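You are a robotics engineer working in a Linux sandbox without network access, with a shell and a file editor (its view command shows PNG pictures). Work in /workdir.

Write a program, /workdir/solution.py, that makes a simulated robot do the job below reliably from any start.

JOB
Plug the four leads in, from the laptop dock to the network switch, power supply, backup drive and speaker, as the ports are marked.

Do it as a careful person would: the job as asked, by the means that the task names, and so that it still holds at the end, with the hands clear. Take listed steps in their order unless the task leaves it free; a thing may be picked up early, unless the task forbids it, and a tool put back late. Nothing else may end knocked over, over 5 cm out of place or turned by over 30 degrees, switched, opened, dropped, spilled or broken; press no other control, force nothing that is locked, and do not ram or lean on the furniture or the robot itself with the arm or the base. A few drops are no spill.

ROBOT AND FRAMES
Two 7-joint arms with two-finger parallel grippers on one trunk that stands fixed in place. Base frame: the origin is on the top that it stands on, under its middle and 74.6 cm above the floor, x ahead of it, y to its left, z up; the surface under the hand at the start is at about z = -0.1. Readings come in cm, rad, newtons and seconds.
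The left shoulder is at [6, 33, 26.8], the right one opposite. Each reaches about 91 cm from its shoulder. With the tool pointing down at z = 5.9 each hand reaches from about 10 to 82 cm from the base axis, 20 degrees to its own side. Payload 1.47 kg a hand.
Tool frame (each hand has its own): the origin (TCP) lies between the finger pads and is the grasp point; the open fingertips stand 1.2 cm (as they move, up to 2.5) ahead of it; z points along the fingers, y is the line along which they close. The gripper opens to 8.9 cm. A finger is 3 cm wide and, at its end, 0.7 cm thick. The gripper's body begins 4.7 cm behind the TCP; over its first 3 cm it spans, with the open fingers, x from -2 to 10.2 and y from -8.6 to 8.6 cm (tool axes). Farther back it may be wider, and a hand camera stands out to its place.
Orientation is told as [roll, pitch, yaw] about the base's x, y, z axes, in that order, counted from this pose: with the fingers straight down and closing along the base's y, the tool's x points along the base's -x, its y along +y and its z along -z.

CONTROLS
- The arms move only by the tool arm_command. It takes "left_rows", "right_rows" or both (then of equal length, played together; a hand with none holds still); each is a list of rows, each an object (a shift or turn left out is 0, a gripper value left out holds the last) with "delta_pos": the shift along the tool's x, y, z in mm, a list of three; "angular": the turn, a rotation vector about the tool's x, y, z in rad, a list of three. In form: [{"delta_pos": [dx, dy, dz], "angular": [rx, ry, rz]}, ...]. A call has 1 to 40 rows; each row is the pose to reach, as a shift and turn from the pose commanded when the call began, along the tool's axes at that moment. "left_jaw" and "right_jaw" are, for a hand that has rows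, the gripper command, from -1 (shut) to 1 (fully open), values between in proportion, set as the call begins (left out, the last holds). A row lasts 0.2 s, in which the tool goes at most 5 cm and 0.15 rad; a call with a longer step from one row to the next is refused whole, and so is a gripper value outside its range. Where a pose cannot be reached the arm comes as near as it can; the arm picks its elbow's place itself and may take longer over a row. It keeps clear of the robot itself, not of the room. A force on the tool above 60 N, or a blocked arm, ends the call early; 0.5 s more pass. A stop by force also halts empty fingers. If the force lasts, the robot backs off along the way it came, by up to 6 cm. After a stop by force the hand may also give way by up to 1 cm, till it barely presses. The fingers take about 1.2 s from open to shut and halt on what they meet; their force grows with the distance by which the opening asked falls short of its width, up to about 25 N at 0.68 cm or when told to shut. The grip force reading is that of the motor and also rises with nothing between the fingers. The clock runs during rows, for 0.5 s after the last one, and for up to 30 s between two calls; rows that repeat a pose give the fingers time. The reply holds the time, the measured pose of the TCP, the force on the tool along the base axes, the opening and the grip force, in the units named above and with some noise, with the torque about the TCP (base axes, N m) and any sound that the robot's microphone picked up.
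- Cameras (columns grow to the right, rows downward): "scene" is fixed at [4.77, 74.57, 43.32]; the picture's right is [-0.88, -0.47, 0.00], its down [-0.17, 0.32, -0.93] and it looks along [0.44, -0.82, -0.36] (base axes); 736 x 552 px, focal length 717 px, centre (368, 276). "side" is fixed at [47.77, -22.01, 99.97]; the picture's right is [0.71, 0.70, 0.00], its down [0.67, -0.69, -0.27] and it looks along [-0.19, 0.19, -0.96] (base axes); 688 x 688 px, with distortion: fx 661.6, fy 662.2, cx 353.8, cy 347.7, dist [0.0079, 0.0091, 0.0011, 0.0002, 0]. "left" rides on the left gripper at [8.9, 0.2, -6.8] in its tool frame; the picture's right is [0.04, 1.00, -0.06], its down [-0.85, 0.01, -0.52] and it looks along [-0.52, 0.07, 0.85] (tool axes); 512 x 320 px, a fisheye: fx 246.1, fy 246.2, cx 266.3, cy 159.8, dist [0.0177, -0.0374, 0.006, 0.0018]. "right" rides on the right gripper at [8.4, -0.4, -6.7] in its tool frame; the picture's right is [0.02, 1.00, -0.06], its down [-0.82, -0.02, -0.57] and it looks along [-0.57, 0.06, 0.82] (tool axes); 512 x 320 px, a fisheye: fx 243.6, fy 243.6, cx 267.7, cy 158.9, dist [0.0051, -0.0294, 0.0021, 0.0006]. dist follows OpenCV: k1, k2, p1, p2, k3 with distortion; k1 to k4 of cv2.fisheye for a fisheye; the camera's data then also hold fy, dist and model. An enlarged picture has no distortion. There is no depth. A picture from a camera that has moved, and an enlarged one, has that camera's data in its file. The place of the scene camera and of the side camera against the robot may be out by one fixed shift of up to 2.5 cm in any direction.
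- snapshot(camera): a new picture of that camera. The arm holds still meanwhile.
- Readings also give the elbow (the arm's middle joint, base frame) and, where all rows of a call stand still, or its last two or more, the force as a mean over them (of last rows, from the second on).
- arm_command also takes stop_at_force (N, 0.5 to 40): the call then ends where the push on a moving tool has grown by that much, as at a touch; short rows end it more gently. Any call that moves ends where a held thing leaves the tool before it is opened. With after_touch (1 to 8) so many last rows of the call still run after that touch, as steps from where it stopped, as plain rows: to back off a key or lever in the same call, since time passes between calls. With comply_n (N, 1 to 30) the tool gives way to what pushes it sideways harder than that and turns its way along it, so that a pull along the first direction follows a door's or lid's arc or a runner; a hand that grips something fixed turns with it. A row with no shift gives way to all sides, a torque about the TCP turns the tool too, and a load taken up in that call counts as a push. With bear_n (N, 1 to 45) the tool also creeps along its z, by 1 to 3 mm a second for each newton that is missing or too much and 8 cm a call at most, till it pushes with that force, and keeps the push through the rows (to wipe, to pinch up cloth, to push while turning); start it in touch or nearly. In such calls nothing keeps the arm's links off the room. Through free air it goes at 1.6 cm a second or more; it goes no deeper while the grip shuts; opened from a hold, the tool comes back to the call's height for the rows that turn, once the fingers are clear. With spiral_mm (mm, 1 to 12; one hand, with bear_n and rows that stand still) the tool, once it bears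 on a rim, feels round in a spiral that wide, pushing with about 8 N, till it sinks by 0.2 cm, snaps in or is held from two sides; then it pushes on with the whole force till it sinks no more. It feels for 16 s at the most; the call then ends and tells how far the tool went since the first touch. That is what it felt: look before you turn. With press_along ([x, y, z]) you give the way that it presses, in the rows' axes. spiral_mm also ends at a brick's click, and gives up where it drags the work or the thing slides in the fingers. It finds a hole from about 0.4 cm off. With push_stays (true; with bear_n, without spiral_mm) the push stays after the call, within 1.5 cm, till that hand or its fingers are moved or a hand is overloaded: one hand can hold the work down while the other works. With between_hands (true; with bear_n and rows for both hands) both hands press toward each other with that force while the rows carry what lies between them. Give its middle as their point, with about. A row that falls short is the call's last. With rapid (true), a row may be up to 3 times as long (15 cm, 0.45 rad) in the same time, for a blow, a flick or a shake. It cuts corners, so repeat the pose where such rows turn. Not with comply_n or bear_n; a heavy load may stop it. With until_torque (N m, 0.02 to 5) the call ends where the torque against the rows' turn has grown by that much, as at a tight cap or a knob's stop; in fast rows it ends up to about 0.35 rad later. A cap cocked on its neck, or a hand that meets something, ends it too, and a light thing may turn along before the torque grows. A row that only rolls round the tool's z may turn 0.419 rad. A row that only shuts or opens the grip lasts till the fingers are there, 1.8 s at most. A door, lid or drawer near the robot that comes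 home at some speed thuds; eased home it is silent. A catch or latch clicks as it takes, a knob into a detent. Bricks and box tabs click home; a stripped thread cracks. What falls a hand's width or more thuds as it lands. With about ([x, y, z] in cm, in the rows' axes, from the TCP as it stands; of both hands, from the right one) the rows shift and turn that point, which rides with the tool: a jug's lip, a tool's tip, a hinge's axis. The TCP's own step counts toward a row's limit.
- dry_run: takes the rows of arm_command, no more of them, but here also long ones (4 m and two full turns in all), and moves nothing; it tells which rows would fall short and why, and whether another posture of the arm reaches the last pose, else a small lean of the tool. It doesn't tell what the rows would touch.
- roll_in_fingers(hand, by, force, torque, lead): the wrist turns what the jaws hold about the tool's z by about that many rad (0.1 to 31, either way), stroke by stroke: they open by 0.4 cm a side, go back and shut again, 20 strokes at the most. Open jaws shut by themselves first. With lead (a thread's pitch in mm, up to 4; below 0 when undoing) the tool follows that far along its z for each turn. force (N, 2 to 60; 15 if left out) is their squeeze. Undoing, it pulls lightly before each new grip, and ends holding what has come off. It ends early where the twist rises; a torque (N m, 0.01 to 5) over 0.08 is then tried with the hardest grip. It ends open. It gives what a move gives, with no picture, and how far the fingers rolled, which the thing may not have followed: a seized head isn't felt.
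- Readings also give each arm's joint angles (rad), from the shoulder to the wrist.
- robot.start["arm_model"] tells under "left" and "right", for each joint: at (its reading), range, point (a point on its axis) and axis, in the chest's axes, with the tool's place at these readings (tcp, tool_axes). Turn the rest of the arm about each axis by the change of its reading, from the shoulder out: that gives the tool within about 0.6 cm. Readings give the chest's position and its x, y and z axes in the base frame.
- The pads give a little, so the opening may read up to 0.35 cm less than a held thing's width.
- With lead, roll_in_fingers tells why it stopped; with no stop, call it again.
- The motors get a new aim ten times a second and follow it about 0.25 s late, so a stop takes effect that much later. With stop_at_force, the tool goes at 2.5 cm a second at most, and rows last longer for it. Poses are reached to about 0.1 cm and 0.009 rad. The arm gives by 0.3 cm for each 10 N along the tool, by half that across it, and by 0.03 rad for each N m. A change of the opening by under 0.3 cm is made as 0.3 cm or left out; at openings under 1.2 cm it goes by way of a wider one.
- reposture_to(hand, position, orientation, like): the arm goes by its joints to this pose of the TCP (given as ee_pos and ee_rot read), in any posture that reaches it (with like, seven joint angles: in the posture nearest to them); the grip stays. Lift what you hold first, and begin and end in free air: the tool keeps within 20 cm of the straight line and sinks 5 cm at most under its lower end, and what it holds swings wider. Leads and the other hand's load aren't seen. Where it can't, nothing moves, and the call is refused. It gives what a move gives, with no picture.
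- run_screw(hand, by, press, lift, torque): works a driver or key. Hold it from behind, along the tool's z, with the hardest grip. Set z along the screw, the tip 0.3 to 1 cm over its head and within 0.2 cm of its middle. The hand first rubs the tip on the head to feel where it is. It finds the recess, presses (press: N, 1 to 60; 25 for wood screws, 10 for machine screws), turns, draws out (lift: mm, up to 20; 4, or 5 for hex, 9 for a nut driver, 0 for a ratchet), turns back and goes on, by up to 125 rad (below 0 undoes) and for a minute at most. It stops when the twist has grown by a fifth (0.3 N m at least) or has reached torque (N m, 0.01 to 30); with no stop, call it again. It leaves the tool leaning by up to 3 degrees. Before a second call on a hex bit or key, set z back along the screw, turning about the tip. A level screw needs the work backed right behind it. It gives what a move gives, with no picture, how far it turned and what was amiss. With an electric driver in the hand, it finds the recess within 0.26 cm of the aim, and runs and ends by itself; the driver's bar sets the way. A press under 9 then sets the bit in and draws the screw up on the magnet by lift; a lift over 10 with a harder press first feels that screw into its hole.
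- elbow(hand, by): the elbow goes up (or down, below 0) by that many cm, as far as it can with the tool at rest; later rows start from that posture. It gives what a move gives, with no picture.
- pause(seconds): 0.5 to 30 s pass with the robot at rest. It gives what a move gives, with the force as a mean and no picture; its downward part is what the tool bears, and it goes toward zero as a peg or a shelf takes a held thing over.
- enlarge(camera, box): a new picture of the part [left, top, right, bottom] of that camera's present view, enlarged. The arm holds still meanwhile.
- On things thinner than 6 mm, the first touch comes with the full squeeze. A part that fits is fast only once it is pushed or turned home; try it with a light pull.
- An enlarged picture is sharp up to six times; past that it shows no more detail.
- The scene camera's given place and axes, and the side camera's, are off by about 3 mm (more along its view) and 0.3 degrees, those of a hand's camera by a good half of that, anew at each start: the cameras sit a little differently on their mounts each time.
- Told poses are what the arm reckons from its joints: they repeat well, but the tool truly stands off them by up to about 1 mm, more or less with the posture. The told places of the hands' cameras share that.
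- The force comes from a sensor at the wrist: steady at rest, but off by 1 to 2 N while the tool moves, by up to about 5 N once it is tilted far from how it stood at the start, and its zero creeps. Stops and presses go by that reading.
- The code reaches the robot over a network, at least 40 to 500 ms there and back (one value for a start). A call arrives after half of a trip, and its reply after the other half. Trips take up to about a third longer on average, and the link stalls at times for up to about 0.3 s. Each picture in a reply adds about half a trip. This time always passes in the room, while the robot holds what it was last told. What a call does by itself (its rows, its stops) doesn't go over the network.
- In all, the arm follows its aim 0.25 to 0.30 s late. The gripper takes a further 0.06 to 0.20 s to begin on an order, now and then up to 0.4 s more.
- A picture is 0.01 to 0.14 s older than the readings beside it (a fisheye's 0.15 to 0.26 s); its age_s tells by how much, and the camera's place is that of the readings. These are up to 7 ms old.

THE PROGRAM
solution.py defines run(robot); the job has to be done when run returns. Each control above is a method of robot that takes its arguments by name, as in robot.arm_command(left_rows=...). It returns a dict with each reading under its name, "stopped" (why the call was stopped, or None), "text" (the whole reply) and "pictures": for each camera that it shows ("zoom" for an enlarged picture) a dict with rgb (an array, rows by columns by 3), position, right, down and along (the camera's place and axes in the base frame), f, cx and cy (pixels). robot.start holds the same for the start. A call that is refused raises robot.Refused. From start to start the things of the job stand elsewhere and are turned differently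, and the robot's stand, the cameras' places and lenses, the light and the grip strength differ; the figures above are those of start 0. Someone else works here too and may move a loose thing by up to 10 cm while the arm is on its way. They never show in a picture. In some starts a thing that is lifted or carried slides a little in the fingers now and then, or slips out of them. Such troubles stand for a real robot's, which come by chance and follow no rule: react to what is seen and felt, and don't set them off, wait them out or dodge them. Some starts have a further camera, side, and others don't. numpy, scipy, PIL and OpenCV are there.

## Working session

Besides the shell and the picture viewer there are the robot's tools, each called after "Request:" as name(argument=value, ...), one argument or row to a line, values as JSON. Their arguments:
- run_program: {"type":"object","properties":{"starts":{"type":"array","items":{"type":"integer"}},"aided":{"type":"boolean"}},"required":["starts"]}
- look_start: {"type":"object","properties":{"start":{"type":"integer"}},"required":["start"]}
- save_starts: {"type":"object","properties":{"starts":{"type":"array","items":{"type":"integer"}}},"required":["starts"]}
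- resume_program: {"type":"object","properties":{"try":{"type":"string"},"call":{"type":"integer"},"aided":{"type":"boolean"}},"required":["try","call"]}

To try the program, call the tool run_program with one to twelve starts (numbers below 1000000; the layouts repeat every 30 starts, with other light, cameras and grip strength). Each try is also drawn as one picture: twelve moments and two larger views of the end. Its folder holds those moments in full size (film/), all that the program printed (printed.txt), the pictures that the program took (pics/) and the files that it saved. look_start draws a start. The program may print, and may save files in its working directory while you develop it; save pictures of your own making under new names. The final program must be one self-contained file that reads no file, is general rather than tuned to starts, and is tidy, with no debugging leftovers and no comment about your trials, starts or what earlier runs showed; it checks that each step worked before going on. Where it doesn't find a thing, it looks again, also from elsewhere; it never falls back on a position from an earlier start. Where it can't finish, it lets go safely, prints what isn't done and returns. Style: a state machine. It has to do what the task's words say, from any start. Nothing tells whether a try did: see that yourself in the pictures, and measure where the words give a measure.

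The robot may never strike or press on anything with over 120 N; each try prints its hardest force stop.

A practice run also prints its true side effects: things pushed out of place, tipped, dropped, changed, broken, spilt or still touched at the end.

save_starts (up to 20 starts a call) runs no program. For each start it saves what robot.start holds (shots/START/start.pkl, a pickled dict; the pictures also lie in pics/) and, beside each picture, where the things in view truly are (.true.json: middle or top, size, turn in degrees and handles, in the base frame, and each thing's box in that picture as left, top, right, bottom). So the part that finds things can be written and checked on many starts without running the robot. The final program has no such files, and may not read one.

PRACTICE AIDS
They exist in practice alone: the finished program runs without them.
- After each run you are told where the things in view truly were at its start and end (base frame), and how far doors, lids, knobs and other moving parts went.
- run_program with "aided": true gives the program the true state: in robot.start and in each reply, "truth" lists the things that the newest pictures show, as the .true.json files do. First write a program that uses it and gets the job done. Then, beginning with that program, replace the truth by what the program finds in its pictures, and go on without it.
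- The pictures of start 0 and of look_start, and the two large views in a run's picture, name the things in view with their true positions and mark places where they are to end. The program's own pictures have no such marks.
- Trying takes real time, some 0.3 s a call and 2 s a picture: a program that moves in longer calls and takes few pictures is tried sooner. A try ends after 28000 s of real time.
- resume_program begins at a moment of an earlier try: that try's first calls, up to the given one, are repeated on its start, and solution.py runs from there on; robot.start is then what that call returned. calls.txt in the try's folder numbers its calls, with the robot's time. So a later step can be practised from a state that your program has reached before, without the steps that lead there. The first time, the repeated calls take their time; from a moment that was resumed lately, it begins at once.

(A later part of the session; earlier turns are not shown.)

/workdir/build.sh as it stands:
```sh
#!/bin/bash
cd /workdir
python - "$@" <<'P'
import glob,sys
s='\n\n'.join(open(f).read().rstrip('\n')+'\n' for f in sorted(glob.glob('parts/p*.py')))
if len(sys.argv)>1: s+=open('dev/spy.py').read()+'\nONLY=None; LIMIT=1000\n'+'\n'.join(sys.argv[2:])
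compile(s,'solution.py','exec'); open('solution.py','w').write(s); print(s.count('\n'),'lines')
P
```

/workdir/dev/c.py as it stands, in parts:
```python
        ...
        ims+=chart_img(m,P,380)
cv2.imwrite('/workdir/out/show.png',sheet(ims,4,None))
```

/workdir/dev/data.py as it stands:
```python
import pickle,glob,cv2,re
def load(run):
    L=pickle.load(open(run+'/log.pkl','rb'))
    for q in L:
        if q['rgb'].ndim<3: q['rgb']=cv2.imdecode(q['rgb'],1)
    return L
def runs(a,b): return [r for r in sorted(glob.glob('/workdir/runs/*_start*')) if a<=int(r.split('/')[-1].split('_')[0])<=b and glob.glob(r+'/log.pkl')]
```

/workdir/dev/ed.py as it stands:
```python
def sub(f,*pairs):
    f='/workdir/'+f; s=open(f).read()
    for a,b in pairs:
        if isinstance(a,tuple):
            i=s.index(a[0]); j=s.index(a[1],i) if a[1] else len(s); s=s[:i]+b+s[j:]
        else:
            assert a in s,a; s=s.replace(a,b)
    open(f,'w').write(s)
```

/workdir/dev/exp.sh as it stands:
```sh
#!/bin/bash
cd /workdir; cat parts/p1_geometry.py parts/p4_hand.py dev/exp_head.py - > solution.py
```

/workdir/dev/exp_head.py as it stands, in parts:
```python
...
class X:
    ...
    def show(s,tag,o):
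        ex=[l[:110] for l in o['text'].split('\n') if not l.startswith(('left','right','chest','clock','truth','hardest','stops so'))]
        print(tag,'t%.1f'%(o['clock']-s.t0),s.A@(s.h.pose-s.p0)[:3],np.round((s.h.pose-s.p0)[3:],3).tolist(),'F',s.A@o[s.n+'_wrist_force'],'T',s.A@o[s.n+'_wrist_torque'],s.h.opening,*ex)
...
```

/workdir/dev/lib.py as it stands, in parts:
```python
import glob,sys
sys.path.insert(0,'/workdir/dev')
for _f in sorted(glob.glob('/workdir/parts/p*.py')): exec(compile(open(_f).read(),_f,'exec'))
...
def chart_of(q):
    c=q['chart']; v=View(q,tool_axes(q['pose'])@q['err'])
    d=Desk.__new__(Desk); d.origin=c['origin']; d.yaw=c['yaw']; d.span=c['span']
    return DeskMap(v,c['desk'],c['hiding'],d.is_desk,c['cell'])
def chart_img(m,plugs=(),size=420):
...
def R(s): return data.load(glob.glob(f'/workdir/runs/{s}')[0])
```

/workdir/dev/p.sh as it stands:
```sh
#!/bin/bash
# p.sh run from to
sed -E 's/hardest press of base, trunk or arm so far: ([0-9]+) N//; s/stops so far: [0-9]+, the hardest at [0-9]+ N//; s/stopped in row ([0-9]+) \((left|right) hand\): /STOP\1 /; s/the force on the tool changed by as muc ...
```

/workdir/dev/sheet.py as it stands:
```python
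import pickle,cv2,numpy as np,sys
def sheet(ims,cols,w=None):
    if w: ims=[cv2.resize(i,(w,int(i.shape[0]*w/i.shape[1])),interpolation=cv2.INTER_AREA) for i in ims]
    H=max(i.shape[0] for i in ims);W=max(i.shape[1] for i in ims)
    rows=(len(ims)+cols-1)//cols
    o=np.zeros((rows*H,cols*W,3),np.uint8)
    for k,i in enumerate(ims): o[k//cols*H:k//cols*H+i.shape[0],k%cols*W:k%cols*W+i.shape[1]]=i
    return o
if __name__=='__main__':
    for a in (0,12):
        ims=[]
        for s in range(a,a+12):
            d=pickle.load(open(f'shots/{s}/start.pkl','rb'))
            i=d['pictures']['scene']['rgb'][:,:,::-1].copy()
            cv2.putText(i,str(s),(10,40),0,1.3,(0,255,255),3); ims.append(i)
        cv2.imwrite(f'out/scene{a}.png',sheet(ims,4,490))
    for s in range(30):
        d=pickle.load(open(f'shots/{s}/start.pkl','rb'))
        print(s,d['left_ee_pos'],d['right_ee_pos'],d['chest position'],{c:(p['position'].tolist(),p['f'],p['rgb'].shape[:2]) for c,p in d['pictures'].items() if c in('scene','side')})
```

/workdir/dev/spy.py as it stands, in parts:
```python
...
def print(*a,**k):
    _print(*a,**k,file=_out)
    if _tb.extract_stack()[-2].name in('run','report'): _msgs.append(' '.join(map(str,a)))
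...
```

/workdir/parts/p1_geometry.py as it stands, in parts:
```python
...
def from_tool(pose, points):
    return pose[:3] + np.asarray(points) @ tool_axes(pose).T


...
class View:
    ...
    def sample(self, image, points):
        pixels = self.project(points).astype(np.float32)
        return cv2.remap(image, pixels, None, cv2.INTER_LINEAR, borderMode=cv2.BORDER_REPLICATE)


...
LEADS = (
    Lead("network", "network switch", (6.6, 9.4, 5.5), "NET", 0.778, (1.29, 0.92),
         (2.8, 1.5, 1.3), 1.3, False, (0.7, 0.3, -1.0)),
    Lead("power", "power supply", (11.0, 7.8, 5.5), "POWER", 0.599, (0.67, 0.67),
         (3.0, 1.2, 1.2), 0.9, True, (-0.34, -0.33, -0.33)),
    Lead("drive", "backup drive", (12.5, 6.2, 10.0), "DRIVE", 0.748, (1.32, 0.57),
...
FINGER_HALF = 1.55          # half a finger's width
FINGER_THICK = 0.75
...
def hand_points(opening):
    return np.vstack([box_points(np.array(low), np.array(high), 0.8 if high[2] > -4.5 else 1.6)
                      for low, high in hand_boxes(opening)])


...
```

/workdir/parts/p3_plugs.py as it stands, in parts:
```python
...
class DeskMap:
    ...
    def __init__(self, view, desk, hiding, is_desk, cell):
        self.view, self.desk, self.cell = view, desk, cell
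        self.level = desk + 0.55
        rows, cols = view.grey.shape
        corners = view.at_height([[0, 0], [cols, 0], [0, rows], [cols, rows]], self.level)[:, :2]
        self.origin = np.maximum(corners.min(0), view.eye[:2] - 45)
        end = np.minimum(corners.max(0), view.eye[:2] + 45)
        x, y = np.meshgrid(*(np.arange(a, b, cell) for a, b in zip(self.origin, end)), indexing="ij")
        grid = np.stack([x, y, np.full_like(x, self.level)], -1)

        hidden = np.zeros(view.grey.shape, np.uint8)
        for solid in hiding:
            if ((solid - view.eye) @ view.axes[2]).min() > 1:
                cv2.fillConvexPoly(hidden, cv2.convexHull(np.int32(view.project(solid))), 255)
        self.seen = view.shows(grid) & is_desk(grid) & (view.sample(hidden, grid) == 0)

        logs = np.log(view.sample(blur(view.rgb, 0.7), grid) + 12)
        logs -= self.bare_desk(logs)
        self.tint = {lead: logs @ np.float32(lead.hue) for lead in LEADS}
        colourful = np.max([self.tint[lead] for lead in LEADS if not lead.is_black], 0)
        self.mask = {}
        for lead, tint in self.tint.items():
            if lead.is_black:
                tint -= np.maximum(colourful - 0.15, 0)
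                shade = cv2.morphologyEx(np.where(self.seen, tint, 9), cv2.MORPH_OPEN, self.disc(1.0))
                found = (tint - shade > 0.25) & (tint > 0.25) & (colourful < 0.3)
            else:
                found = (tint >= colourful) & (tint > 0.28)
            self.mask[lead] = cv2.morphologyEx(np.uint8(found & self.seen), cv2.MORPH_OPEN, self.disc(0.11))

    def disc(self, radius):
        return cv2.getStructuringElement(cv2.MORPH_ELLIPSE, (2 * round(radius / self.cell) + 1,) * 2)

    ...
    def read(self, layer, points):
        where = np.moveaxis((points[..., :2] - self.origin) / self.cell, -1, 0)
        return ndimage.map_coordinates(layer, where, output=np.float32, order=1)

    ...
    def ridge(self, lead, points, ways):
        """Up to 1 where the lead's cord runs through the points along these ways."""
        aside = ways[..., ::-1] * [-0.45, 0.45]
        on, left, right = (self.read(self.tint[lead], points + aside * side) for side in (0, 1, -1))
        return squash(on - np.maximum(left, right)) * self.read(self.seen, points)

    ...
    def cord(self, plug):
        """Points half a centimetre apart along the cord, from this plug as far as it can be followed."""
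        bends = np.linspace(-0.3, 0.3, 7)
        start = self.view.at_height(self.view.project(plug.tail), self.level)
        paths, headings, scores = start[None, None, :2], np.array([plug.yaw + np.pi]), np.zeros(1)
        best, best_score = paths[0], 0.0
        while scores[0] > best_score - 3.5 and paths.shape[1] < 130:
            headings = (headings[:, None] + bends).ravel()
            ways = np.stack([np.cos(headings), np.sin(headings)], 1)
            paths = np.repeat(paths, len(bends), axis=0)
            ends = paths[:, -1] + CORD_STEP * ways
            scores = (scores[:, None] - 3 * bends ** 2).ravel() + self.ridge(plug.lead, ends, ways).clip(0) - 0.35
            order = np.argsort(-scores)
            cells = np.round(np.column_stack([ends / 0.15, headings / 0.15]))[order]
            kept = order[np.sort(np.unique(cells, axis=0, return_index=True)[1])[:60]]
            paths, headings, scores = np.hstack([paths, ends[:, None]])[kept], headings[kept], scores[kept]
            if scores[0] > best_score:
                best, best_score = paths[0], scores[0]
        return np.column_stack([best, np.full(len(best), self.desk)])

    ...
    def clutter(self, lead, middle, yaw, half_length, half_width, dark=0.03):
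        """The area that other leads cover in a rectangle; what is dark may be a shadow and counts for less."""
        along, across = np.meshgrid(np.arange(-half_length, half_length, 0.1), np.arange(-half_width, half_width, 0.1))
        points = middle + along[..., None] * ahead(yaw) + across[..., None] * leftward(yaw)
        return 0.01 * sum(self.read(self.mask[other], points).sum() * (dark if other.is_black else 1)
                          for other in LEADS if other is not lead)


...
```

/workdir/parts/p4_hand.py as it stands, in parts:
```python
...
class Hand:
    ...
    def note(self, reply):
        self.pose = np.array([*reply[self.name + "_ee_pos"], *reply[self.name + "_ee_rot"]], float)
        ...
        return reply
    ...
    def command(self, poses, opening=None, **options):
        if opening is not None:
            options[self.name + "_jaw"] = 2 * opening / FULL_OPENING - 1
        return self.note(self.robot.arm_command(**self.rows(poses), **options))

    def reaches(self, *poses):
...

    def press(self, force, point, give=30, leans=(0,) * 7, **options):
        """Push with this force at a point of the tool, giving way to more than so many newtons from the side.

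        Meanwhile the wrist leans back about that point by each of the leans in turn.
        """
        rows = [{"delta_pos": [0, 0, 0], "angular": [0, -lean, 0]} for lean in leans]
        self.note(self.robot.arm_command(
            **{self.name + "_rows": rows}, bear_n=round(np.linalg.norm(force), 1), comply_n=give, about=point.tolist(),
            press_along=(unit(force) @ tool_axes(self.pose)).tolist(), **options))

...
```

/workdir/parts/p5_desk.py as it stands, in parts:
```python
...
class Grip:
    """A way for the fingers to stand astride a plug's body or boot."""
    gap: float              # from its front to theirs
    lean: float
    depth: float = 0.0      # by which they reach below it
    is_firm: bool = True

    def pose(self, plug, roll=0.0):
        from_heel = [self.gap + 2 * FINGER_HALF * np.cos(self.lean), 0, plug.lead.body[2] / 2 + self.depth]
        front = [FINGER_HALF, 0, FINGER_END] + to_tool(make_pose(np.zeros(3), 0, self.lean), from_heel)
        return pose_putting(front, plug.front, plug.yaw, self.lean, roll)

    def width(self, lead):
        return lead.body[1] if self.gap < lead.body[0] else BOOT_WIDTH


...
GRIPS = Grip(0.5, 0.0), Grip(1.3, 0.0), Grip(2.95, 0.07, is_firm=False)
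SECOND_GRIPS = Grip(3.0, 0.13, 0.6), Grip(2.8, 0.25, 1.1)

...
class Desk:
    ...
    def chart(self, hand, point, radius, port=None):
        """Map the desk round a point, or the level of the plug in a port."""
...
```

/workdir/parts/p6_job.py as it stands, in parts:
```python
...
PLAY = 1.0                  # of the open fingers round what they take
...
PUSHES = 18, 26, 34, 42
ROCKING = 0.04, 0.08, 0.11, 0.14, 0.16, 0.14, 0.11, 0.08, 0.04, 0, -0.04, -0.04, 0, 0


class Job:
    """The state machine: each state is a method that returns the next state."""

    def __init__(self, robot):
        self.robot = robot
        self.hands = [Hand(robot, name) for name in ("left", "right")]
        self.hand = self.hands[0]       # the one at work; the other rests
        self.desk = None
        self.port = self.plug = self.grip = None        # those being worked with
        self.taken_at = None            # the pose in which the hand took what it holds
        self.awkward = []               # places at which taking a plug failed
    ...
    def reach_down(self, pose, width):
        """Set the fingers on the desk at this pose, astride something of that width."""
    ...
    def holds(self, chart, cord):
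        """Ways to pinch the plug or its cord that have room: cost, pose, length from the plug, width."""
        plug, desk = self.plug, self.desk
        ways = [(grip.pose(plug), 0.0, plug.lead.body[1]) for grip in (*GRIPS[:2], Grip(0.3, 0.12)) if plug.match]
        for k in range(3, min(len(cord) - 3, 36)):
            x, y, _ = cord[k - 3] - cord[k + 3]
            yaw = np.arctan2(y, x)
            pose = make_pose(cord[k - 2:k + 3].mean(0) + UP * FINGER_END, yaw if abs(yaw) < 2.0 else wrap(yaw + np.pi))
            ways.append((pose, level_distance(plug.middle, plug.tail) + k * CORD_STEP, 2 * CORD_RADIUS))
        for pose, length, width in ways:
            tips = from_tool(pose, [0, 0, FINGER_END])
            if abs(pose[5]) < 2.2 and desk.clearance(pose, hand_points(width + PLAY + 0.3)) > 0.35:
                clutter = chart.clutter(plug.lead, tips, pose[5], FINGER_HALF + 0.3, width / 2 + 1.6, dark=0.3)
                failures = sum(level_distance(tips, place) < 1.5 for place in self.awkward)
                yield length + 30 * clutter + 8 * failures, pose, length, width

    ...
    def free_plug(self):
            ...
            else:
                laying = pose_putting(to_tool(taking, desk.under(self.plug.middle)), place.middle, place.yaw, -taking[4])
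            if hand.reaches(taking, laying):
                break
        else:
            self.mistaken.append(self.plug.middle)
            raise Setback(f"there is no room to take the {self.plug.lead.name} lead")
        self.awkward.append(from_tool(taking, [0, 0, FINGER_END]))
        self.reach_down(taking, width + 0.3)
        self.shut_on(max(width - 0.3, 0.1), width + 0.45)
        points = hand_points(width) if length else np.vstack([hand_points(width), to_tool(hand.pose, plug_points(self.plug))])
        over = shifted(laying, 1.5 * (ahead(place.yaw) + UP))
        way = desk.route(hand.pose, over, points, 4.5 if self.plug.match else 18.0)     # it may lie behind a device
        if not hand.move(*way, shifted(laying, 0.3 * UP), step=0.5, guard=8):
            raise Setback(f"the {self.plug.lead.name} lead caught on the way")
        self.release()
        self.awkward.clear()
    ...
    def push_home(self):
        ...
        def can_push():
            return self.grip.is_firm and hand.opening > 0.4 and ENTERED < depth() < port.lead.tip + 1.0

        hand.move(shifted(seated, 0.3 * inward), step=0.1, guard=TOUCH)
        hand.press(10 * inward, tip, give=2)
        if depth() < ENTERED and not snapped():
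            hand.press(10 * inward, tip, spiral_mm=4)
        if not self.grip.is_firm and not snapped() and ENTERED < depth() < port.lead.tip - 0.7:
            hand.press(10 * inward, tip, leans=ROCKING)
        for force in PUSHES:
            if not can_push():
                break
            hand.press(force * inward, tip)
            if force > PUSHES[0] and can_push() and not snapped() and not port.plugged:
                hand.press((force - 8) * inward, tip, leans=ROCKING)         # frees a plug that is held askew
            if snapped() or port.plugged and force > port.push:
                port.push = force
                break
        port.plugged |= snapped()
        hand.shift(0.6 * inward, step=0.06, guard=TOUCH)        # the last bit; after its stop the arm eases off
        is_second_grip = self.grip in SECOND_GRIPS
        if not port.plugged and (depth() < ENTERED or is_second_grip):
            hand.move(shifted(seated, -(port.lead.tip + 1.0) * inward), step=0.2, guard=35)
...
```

Request:
run_program(
  starts=[82,62,88,77,70],
  aided=true,
)

```text
start 82: the program ran to its end; ended at 1413 s after 902 calls; force stops 0; side effects: none; picture: runs/027_start82/film.png
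truly, at the start (base frame, cm): network lead middle [45.2, 6.7, 2.5]; network plug middle [60.4, -3.9, 0.5], turned -62.0 degrees; network plug middle [46.6, 24.4, 0.5], turned -65.0 degrees; power lead middle [36.7, 11.0, 0.4]; power plug middle [46.4, 4.0, 0.4], turned -121.0 degrees; power plug middle [40.7, 13.4, 0.5], turned -123.0 degrees; drive lead middle [31.8, -10.6, 0.1]; drive plug middle [39.7, -12.3, 0.3], turned -155.0 degrees; drive plug middle [32.3, -21.2, 0.3], turned -150.0 degrees; sound lead middle [31.1, -13.4, 0.1]; sound plug middle [43.0, -1.3, 0.4], turned -148.0 degrees; sound plug middle [41.5, -27.1, 0.4], turned -68.0 degrees
truly, at the end (base frame, cm): network lead middle [45.7, 18.2, 2.5]; network plug middle [60.2, 4.6, 0.5], turned -90.0 degrees; network plug middle [47.5, 32.8, 2.8], turned -88.0 degrees; power lead middle [43.4, 16.0, 1.4]; power plug middle [46.9, 6.0, 0.4], turned 8.0 degrees; power plug middle [47.4, 18.3, 2.8], turned 93.0 degrees; drive lead middle [40.5, -13.6, 1.8]; drive plug middle [47.7, -7.2, 2.8], turned -89.0 degrees; drive plug middle [47.9, -19.7, 2.8], turned -88.0 degrees; sound lead middle [35.5, -18.9, 0.8]; sound plug middle [48.0, -2.8, 2.8], turned -89.0 degrees; sound plug middle [48.4, -34.1, 2.8], turned -90.0 degrees
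F.nFFFFFF.pFFFFFFF.d.d.s.sRsFFFFFF
free_plug: the fingers came down on something x11; free_plug: the power lead caught on the way; free_plug: there is no room to take the network lead x6; find_plug: no room to look; Not done: the network lead is not plugged into the laptop dock.; Not done: the power lead is not plugged into the laptop dock.; END t 1413 cpu 149; WANT 47.7,1.8 47.4,32.8 47.5,5.8 47.3,18.3 47.6,-7.2 47.8,-19.6 47.9,-2.8 48.3,-34.1 z2.9 x1

start 62: the program ran to its end; ended at 572 s after 318 calls; force stops 0; side effects: none; picture: runs/027_start62/film.png
truly, at the start (base frame, cm): network lead middle [30.0, 16.3, 0.0]; network plug middle [42.0, 0.2, 0.4], turned -92.0 degrees; network plug middle [43.2, 31.5, 0.4], turned -92.0 degrees; power lead middle [26.1, 10.4, 0.3]; power plug middle [33.2, 6.4, 0.3], turned -109.0 degrees; power plug middle [34.4, 13.4, 0.3], turned -70.0 degrees; drive lead middle [36.0, -15.0, 0.0]; drive plug middle [41.2, -14.4, 0.2], turned -139.0 degrees; drive plug middle [43.5, -21.1, 0.2], turned -93.0 degrees; sound lead middle [32.8, -15.1, 0.0]; sound plug middle [45.1, 3.8, 0.3], turned -91.0 degrees; sound plug middle [43.1, -29.9, 0.3], turned -50.0 degrees
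truly, at the end (base frame, cm): network lead middle [34.2, 15.3, 0.8]; network plug middle [46.4, -0.1, 2.7], turned -92.0 degrees; network plug middle [47.1, 31.2, 2.7], turned -91.0 degrees; power lead middle [39.0, 10.5, 1.3]; power plug middle [46.2, 4.3, 2.8], turned -91.0 degrees; power plug middle [46.5, 16.7, 2.8], turned -91.0 degrees; drive lead middle [38.8, -15.2, 1.8]; drive plug middle [45.9, -8.9, 2.7], turned -92.0 degrees; drive plug middle [45.5, -21.3, 2.8], turned -91.0 degrees; sound lead middle [33.0, -20.3, 0.8]; sound plug middle [46.3, -4.5, 2.7], turned -91.0 degrees; sound plug middle [45.6, -35.8, 2.7], turned -91.0 degrees
.sF.sRs.n.n.p.p.dF.d
END t 572 cpu 43; WANT 46.2,-0.2 46.9,31.1 46.0,4.3 46.4,16.6 45.7,-8.9 45.4,-21.3 46.2,-4.5 45.4,-35.8 z2.8 x1

start 88: the program ran to its end; ended at 663 s after 341 calls; force stops 2, the hardest at 69 N; side effects: none; picture: runs/027_start88/film.png
truly, at the start (base frame, cm): network lead middle [26.1, 18.6, 0.3]; network plug middle [25.9, -2.2, 0.7], turned -137.0 degrees; network plug middle [45.9, 26.1, 0.5], turned -86.0 degrees; power lead middle [35.7, 17.7, 0.1]; power plug middle [37.0, 7.5, 0.5], turned -127.0 degrees; power plug middle [45.9, 19.3, 0.5], turned -123.0 degrees; drive lead middle [25.0, -12.8, 0.1]; drive plug middle [33.1, -7.3, 0.4], turned -101.0 degrees; drive plug middle [31.5, -17.2, 0.4], turned -71.0 degrees; sound lead middle [19.5, -13.4, 0.2]; sound plug middle [28.1, 4.5, 0.5], turned -89.0 degrees; sound plug middle [35.7, -25.1, 0.5], turned -84.0 degrees
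truly, at the end (base frame, cm): network lead middle [35.7, 16.5, 0.8]; network plug middle [45.0, -0.5, 2.9], turned -99.0 degrees; network plug middle [50.0, 30.4, 2.9], turned -99.0 degrees; power lead middle [39.0, 11.3, 2.1]; power plug middle [45.4, 3.9, 2.9], turned -99.0 degrees; power plug middle [47.4, 16.1, 2.9], turned -99.0 degrees; drive lead middle [35.0, -14.3, 1.8]; drive plug middle [43.3, -9.1, 2.9], turned -99.0 degrees; drive plug middle [41.3, -21.4, 2.9], turned -99.0 degrees; sound lead middle [29.3, -18.7, 0.9]; sound plug middle [44.3, -4.9, 2.9], turned -99.0 degrees; sound plug middle [39.3, -35.7, 2.8], turned -100.0 degrees
.n.n.p.p.d.dF.s.sRs.sRs
push_home: the sound plug did not go home; END t 663 cpu 39; WANT 44.8,-0.4 49.8,30.4 45.3,3.9 47.3,16.1 43.1,-9.1 41.2,-21.3 44.2,-4.8 39.2,-35.7 z3.0 x1

start 77: the program ran to its end; ended at 825 s after 533 calls; force stops 3, the hardest at 71 N; side effects: none; picture: runs/027_start77/film.png
truly, at the start (base frame, cm): network lead middle [19.2, 14.3, 0.2]; network plug middle [29.9, -1.4, 0.6], turned -115.0 degrees; network plug middle [34.9, 27.1, 0.6], turned -95.0 degrees; power lead middle [31.0, 17.4, 0.2]; power plug middle [28.8, 7.4, 0.5], turned -159.0 degrees; power plug middle [39.1, 14.4, 0.5], turned -129.0 degrees; drive lead middle [27.4, -15.3, 0.2]; drive plug middle [37.6, -8.4, 0.4], turned -72.0 degrees; drive plug middle [30.9, -21.9, 0.4], turned -99.0 degrees; sound lead middle [18.8, -30.4, 0.2]; sound plug middle [17.4, -7.6, 0.5], turned -16.0 degrees; sound plug middle [33.4, -40.1, 0.5], turned -65.0 degrees
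truly, at the end (base frame, cm): network lead middle [28.3, 10.6, 1.0]; network plug middle [39.6, -5.5, 2.9], turned -94.0 degrees; network plug middle [42.0, 25.7, 2.9], turned -94.0 degrees; power lead middle [33.1, 6.3, 1.9]; power plug middle [39.7, -1.1, 2.9], turned -95.0 degrees; power plug middle [40.6, 11.3, 3.0], turned -94.0 degrees; drive lead middle [31.0, -20.5, 2.0]; drive plug middle [38.6, -14.3, 2.9], turned -94.0 degrees; drive plug middle [37.7, -26.7, 2.9], turned -94.0 degrees; sound lead middle [26.9, -24.3, 0.8]; sound plug middle [39.3, -9.9, 3.0], turned -95.0 degrees; sound plug middle [36.9, -41.1, 2.9], turned -94.0 degrees
F.d.d.n.n.pF.p.sRsFF.s
sight_plug: the network plug is not where it was seen x2; free_plug: the fingers shut to 1.2 cm; END t 825 cpu 66; WANT 39.4,-5.5 41.8,25.7 39.5,-1.0 40.5,11.3 38.4,-14.2 37.6,-26.6 39.1,-9.9 36.8,-41.1 z3.0 x1

start 70: the program ran to its end; ended at 584 s after 302 calls; force stops 0; side effects: none; picture: runs/027_start70/film.png
truly, at the start (base frame, cm): network lead middle [29.9, 23.6, -0.6]; network plug middle [29.6, 9.6, -0.2], turned -84.0 degrees; network plug middle [49.0, 27.3, -0.2], turned -167.0 degrees; power lead middle [34.8, 20.1, -0.6]; power plug middle [38.3, 10.5, -0.3], turned -124.0 degrees; power plug middle [42.4, 20.1, -0.3], turned -146.0 degrees; drive lead middle [22.3, -18.0, -0.6]; drive plug middle [28.9, -7.1, -0.4], turned -46.0 degrees; drive plug middle [28.0, -25.4, -0.4], turned -82.0 degrees; sound lead middle [17.9, -15.9, -0.6]; sound plug middle [28.1, 2.6, -0.3], turned -91.0 degrees; sound plug middle [31.0, -35.2, -0.3], turned -136.0 degrees
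truly, at the end (base frame, cm): network lead middle [34.0, 17.9, 0.1]; network plug middle [42.5, 0.4, 2.1], turned -105.0 degrees; network plug middle [50.5, 30.7, 2.1], turned -105.0 degrees; power lead middle [37.8, 12.7, 1.2]; power plug middle [43.4, 4.7, 2.1], turned -105.0 degrees; power plug middle [46.6, 16.7, 2.2], turned -105.0 degrees; drive lead middle [31.3, -12.0, 1.1]; drive plug middle [40.0, -8.1, 2.1], turned -104.0 degrees; drive plug middle [36.8, -20.0, 2.2], turned -105.0 degrees; sound lead middle [25.2, -18.1, 0.0]; sound plug middle [41.5, -3.9, 2.1], turned -105.0 degrees; sound plug middle [33.4, -34.2, 2.1], turned -103.0 degrees
.nF.n.p.p.d.d.s.sRs
END t 584 cpu 36; WANT 42.4,0.4 50.4,30.6 43.3,4.7 46.4,16.7 39.8,-8.1 36.7,-20.0 41.4,-3.9 33.3,-34.1 z2.3 x1
```

```bash
cd /workdir && f(){ sed -E 's/ E-?[0-9]+ J[-0-9.,]+//; s/the force on the tool passed its//; s/\(the readings.*//' | cut -c1-130; }; for s in 88 77; do dev/p.sh 027_$s | grep -B6 -A1 "passed its limit" | f; done;  dev/p.sh 027_88 | grep -B22 "did not go home" | f; dev/p.sh 027_82 | grep -E "^== free_plug|^[a-z_]+: | g3.5 .*STOP" | grep -v "^ [0-9]* . \[-\?[01]\.\|\[ 0\." | sed -E 's/== free_plug call ([0-9]+) t [0-9]+ pic ([0-9]+) (.).*/\nF\1 p\2 \3/; s/^ [0-9]+ . (\[[^]]*\]).*/\1/; s/free_plug: the(re is| fingers)?//' | tr '\n' ' ' | cut -c1-1200
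```

```text
 271 r [-0.65 0.01 -0.05] [ 0. -0.25 -0.15] [-0.45 -0.37 -0.3 ] 0.61 g3.5 STOP4 touch
 272 r [-0.63 0.05 -0.08] [ 0. -0.24 -0.16] [-10.78 -1.6 1.8 ] 0.61 b10.0
 273 r [-0.62 0.05 -0.09] [ 0.01 -0.23 -0.15] [-17.96 -0.41 3.6 ] 0.61 b18.0
 274 r [-0.58 0.08 -0.13] [ 0.01 -0.23 -0.15] [-25.72 -1.23 4.8 ] 0.61 b26.0
 275 r [-0.67 0.06 -0.48] [ 0. -0.37 -0.15] [-42.93 -8.3 23.6 ] 0.65 b18.0 ROCK
 276 r [-0.66 0.08 -0.49] [ 0.01 -0.37 -0.16] [-31.54 1.6 21.1 ] 0.65 b34.0
 277 r [-0.49 0.05 -0.44] [-0.01 -0.4 -0.13] [-14.52 -6.14 3.6 ] 0.68 b26.0 ROCK STOP2  limit at 63 N 
 278 r [-0.44 0.01 -0.53] [ 0. -0.37 -0.14] [-42.3 3.75 13.9 ] 0.68 b42.0
 279 r [-0.4 0.01 -0.61] [-0.01 -0.43 -0.13] [-8.71 -5.12 3.3 ] 0.68 b34.0 ROCK STOP2  limit at 69 N 
 280 r [-0.4 0.01 -0.6 ] [-0. -0.43 -0.13] [-1.13 -1.19 1.2 ] 0.68 g3.5 STOP3 the arm was blocked
 372 r [ 32.51 -40.17 3.97] [-0.62 -0.21 0.06] [-0.5 -0.6 1.1] 0.6
== push_home call 372 t 628 pic 121 sound speaker
 373 r [-0.6 -0.05 0.03] [-0.62 -0.21 0.06] [-0.57 -0.35 1.4 ] 0.6 g3.5 STOP4 touch
 374 r [-0.59 -0.06 -0.04] [-0.62 -0.2 0.06] [-10.1 0.88 1.6 ] 0.6 b10.0
 375 r [-0.57 -0.07 -0.03] [-0.61 -0.19 0.06] [-18.1 1.74 4.2 ] 0.6 b18.0
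 376 r [-0.54 -0.11 -0.09] [-0.61 -0.18 0.05] [-25.61 2.83 5.4 ] 0.6 b26.0
 377 r [-0.43 -0.23 -0.46] [-0.64 -0.33 0.15] [ 2.77 -0.78 1.8 ] 0.65 b18.0 ROCK STOP6  limit at 69 N 
 378 r [-0.43 -0.29 -0.56] [-0.63 -0.32 0.14] [-32.85 9.17 24. ] 0.65 b34.0
 379 r [-0.07 -0.44 -0.84] [-0.66 -0.4 0.2 ] [ 1.8 -1.16 0.3 ] 0.68 b26.0 ROCK STOP4  limit at 71 N 
 380 r [-0.05 -0.34 -0.9 ] [-0.65 -0.39 0.18] [-41.43 4.86 24. ] 0.68 b42.0
 381 r [ 0.18 -0.46 -1.01] [-0.67 -0.46 0.23] [ 5.14 -1.49 1.1 ] 0.65 b34.0 ROCK heard: snap STOP4  limit at 69 N 
 382 r [ 0.18 -0.45 -1.02] [-0.67 -0.46 0.23] [-0.45 -0.64 2.3 ] 0.65 g3.5 STOP4 touch
== check_seat call 261 t 512 pic 69 sound speaker
 262 r [ 42.26 -35.91 18.27] [ 0. 0. -0.16] [0.1 0.3 0.1] 8.87
 seat sound 0.52
== regrip call 263 t 514 pic 70 sound speaker
 265 r [ 34.91 -35.07 6.99] [-0.01 -0.25 -0.15] [0.1 0.1 0. ] 2.17
 266 r [ 34.89 -35.12 7.02] [-0.01 -0.25 -0.15] [ 0.3 0.1 -0.3] 2.17 b-3
 267 r [ 34.9 -35.11 7.03] [-0.01 -0.25 -0.15] [ 0.2 0.1 -0.4] 2.17
 268 r [ 34.85 -35.01 4.02] [ 0. -0.25 -0.15] [0.1 0. 0. ] 2.17 g7.0
 269 r [ 34.86 -35.02 4.02] [ 0. -0.25 -0.15] [ 0.1 0.1 -0.5] 2.17 b-3
 270 r [ 34.87 -35.03 4.02] [ 0. -0.25 -0.15] [ 0.5 -0.3 -0.2] 0.61
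== push_home call 270 t 528 pic 70 sound speaker
 271 r [-0.65 0.01 -0.05] [ 0. -0.25 -0.15] [-0.45 -0.37 -0.3 ] 0.61 g3.5 STOP4 touch
 272 r [-0.63 0.05 -0.08] [ 0. -0.24 -0.16] [-10.78 -1.6 1.8 ] 0.61 b10.0
 273 r [-0.62 0.05 -0.09] [ 0.01 -0.23 -0.15] [-17.96 -0.41 3.6 ] 0.61 b18.0
 274 r [-0.58 0.08 -0.13] [ 0.01 -0.23 -0.15] [-25.72 -1.23 4.8 ] 0.61 b26.0
 275 r [-0.67 0.06 -0.48] [ 0. -0.37 -0.15] [-42.93 -8.3 23.6 ] 0.65 b18.0 ROCK
 276 r [-0.66 0.08 -0.49] [ 0.01 -0.37 -0.16] [-31.54 1.6 21.1 ] 0.65 b34.0
 277 r [-0.49 0.05 -0.44] [-0.01 -0.4 -0.13] [-14.52 -6.14 3.6 ] 0.68 b26.0 ROCK STOP2  limit at 63 N 
 278 r [-0.44 0.01 -0.53] [ 0. -0.37 -0.14] [-42.3 3.75 13.9 ] 0.68 b42.0
 279 r [-0.4 0.01 -0.61] [-0.01 -0.43 -0.13] [-8.71 -5.12 3.3 ] 0.68 b34.0 ROCK STOP2  limit at 69 N 
 280 r [-0.4 0.01 -0.6 ] [-0. -0.43 -0.13] [-1.13 -1.19 1.2 ] 0.68 g3.5 STOP3 the arm was blocked
 281 r [-2.44 -0.04 -0.01] [ 0. -0.25 -0.15] [0.17 0.23 0. ] 0.68 g35
push_home: the sound plug did not go home
 F45 p28 n [45.11 23.71 2.31] [38.88 32.51 2.33]  F118 p51 n  came down on something  F159 p67 n  came down on something  F200 p83 n  came down on something  F241 p99 n  came down on something  F282 p115 n [42.17 17.61 2.71]  came down on something  F323 p131 n [43.21 16.36 2.64]  came down on something  F370 p147 p  came down on something  F382 p150 p  came down on something  F412 p166 p  came down on something  F452 p189 p [43.03 19.33 2.7 ]  came down on something  F473 p198 p  power lead caught on the way  F490 p201 p  came down on something  F503 p205 p  F683 p253 n  no room to take the network lead  F722 p272 n  no room to take the network lead  F758 p289 n  no room to take the network lead  F794 p306 n  no room to take the network lead  F830 p323 n  no room to take the network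 lead find_plug: no room to look  F898 p355 n  no room to take the network lead 
```

```bash
cd /workdir && cat > dev/holds.py <<'E'
import sys,re; sys.path[:0]=['/workdir','/workdir/dev']
from lib import *
run=sys.argv[1].replace('_','_start'); L=R(run); T=open(f'/workdir/runs/{run}/trace.txt').read(); ims=[]
for k,b in enumerate(b for b in T.split('== ') if b.startswith('free_plug')):
    if len(sys.argv)>2 and str(k) not in sys.argv[2].split(','): continue
    q=L[int(re.search(r'pic (\d+)',b)[1])]; m=chart_of(q); g=[l for l in b.split('\n') if 'g7.0' in l or 'g3.5' in l]
    if g: p,r=[np.array(x.split(),float) for x in re.findall(r'\[([^]]*)\]',g[-1])[:2]]
    else: p,r=q['cord'][0],np.zeros(3)
    S=16; a,c=np.meshgrid(np.arange(10,-10,-1/S),np.arange(10,-10,-1/S),indexing='ij'); G=np.stack([p[0]+a,p[1]+c,a*0+m.desk+.2],-1)
    i=np.uint8(255*(m.view.sample(m.view.rgb,G)/255)**.8)[:,:,::-1].copy(); P=lambda x:np.int32((10-(np.array(x)[...,:2]-p[:2]))*S)[...,::-1].copy()
    for x in q.get('cord',[]): cv2.circle(i,tuple(P(x).tolist()),1,(0,0,255),-1)
    for s in(-1,1): cv2.polylines(i,[P(from_tool(np.r_[p,r],[(-1.55,.83*s,2.4),(1.55,.83*s,2.4),(1.55,1.6*s,2.4),(-1.55,1.6*s,2.4)]))],1,(255,255,255))
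    cv2.putText(i,f'{k} z{p[2]-m.desk-2.42:.1f}',(3,14),0,.5,(0,255,255)); ims.append(i)
while len(ims)%4: ims.append(0*ims[0])
cv2.imwrite('/workdir/out/show.png',np.vstack([np.hstack(ims[k:k+4]) for k in range(0,len(ims),4)]))
E
python dev/holds.py 027_82 1,2,3,4,5,6,7,8,10,11,13,14
```

```text
(no output)
```

View /workdir/out/show.png

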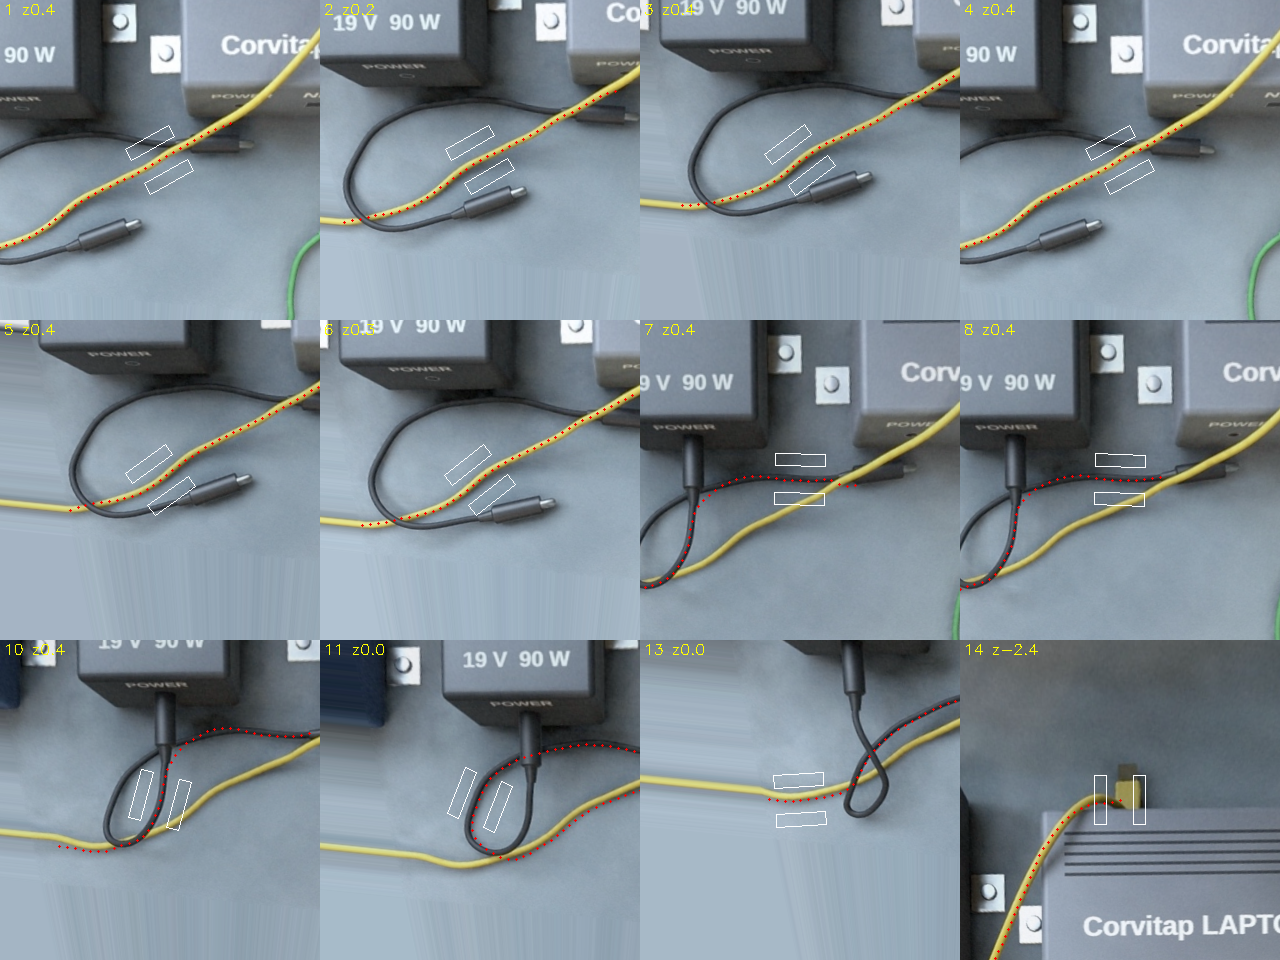

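```bash
cd /workdir && python - <<'E'
import sys; sys.path.insert(0,'dev')
from ed import sub
sub('parts/p3_plugs.py',
("""cv2.MORPH_OPEN, self.disc(0.11))
""","""cv2.MORPH_OPEN, self.disc(0.11))
        coloured = np.max([self.mask[lead] for lead in LEADS if not lead.is_black], 0)
        self.unshaded = 1 - cv2.dilate(coloured, self.disc(0.5))        # where no other lead's shadow passes for the black one
"""),
("""            scores = (scores[:, None] - 3 * bends ** 2).ravel() + self.ridge(plug.lead, ends, ways).clip(0) - 0.35
""","""            ridge = self.ridge(plug.lead, ends, ways).clip(0) * (self.read(self.unshaded, ends) if plug.lead.is_black else 1)
            scores = (scores[:, None] - 3 * bends ** 2).ravel() + ridge - 0.35
"""),
("""        return 0.01 * sum(self.read(self.mask[other], points).sum() * (dark if other.is_black else 1)
                          for other in LEADS if other is not lead)
""","""        dark = dark * self.read(self.unshaded, points)
        return 0.01 * sum((self.read(self.mask[other], points) * (dark if other.is_black else 1)).sum()
                          for other in LEADS if other is not lead)
"""))
sub('parts/p4_hand.py',
(("    def press(self","        self.note(self.robot.arm_command(\n"),'''    def press(self, force, point, give=30, rock=0.0, **options):
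        """Push with this force at a point of the tool, giving way to more than so many newtons from the side.

        To rock, the wrist leans back about that point by this angle, then a little ahead, and returns.
        """
        leans = np.interp(range(1, 15), [0, 5, 11, 13], [0, rock, -0.03, 0]).tolist() if rock else [0] * 7
        rows = [{"delta_pos": [0, 0, 0], "angular": [0, -lean, 0]} for lean in leans]
'''))
sub('parts/p5_desk.py',
("    is_firm: bool = True\n","    rock: float = 0.15      # the angle by which the plug may be rocked in its port\n    is_firm: bool = True\n"),
("Grip(3.0, 0.13, 0.6), Grip(2.8, 0.25, 1.1)","Grip(3.0, 0.13, 0.6, rock=0.06), Grip(2.8, 0.25, 1.0, rock=0.05)"))
sub('parts/p6_job.py',
(("ROCKING = ","\n\nclass Job"),""),
("leans=ROCKING)         #","rock=self.grip.rock)     #"),("leans=ROCKING","rock=self.grip.rock"),
("""                clutter = chart.clutter(plug.lead, tips, pose[5], FINGER_HALF + 0.3, width / 2 + 1.6, dark=0.3)
""","""                footprint = np.array([FINGER_HALF, (width + PLAY) / 2 + FINGER_THICK])
                clutter = sum(chart.clutter(plug.lead, tips, pose[5], *footprint + rim, dark=0.7) for rim in (0.1, 0.4))
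"""),
("hand_points(width + PLAY + 0.3)) > 0.35","hand_points(width + PLAY)) > 0.4"),
("self.reach_down(taking, width + 0.3)","self.reach_down(taking, width)"),
("yield length + 30 * clutter + 8 * failures","yield length + 30 * clutter + 15 * failures"))
E
cat > dev/h2.py <<'E'
import sys,re; sys.path[:0]=['/workdir','/workdir/dev']
from lib import *
L=R('027_start82'); ims=[]
for i,l in((51,0),(147,1)):
    q=L[i]; m=chart_of(q); cord=q['cord']; o=[]
    for k in range(3,min(len(cord)-3,36)):
        x,y,_=cord[k-3]-cord[k+3]; fp=np.array([1.55,1.45])
        o.append(30*sum(m.clutter(LEADS[l],cord[k-2:k+3].mean(0),np.arctan2(y,x),*fp+r,dark=.7) for r in(.1,.4)))
    print(np.int32(o)); ims+=chart_img(m,size=400)
cv2.imwrite('/workdir/out/show.png',np.hstack([cv2.resize(i,(400,350))[100:] for i in ims[1::2]]))
E
python dev/h2.py
```

```text
[103  88  68  53  47  38  29  27  27  26  22  12   3   0   0   0   1   1   2   3   8  16  26  35  45  58  67  70  61  63  71  67  58]
[156 137 118 102  80  57  37  20   7   1   0   0   0   0   0   0   0   0   0   0   5  20  45  71  85  99 100  81  68  64  60  64  76]
```

View /workdir/out/show.png

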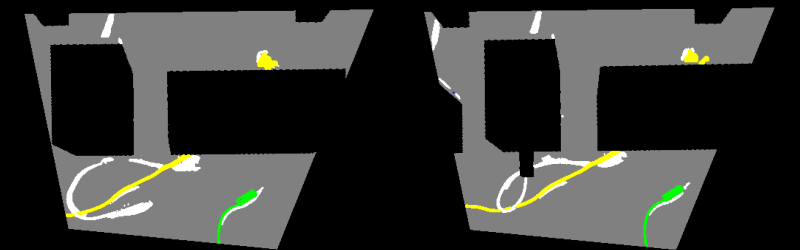

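```bash
cd /workdir && cat > dev/chk.py <<'E'
import sys,glob,os
for d in sorted(glob.glob(f'/workdir/runs/{sys.argv[1]}_*')): print(d,os.listdir(d)); break
E
python dev/chk.py 027; ./build.sh dev LIMIT=1400
```

```text
/workdir/runs/027_start62 ['film', 'calls.txt', 'solution.py', 'trace.txt', 'printed.txt', 'pics', 'log.pkl', 'film.png']
1439 lines
```

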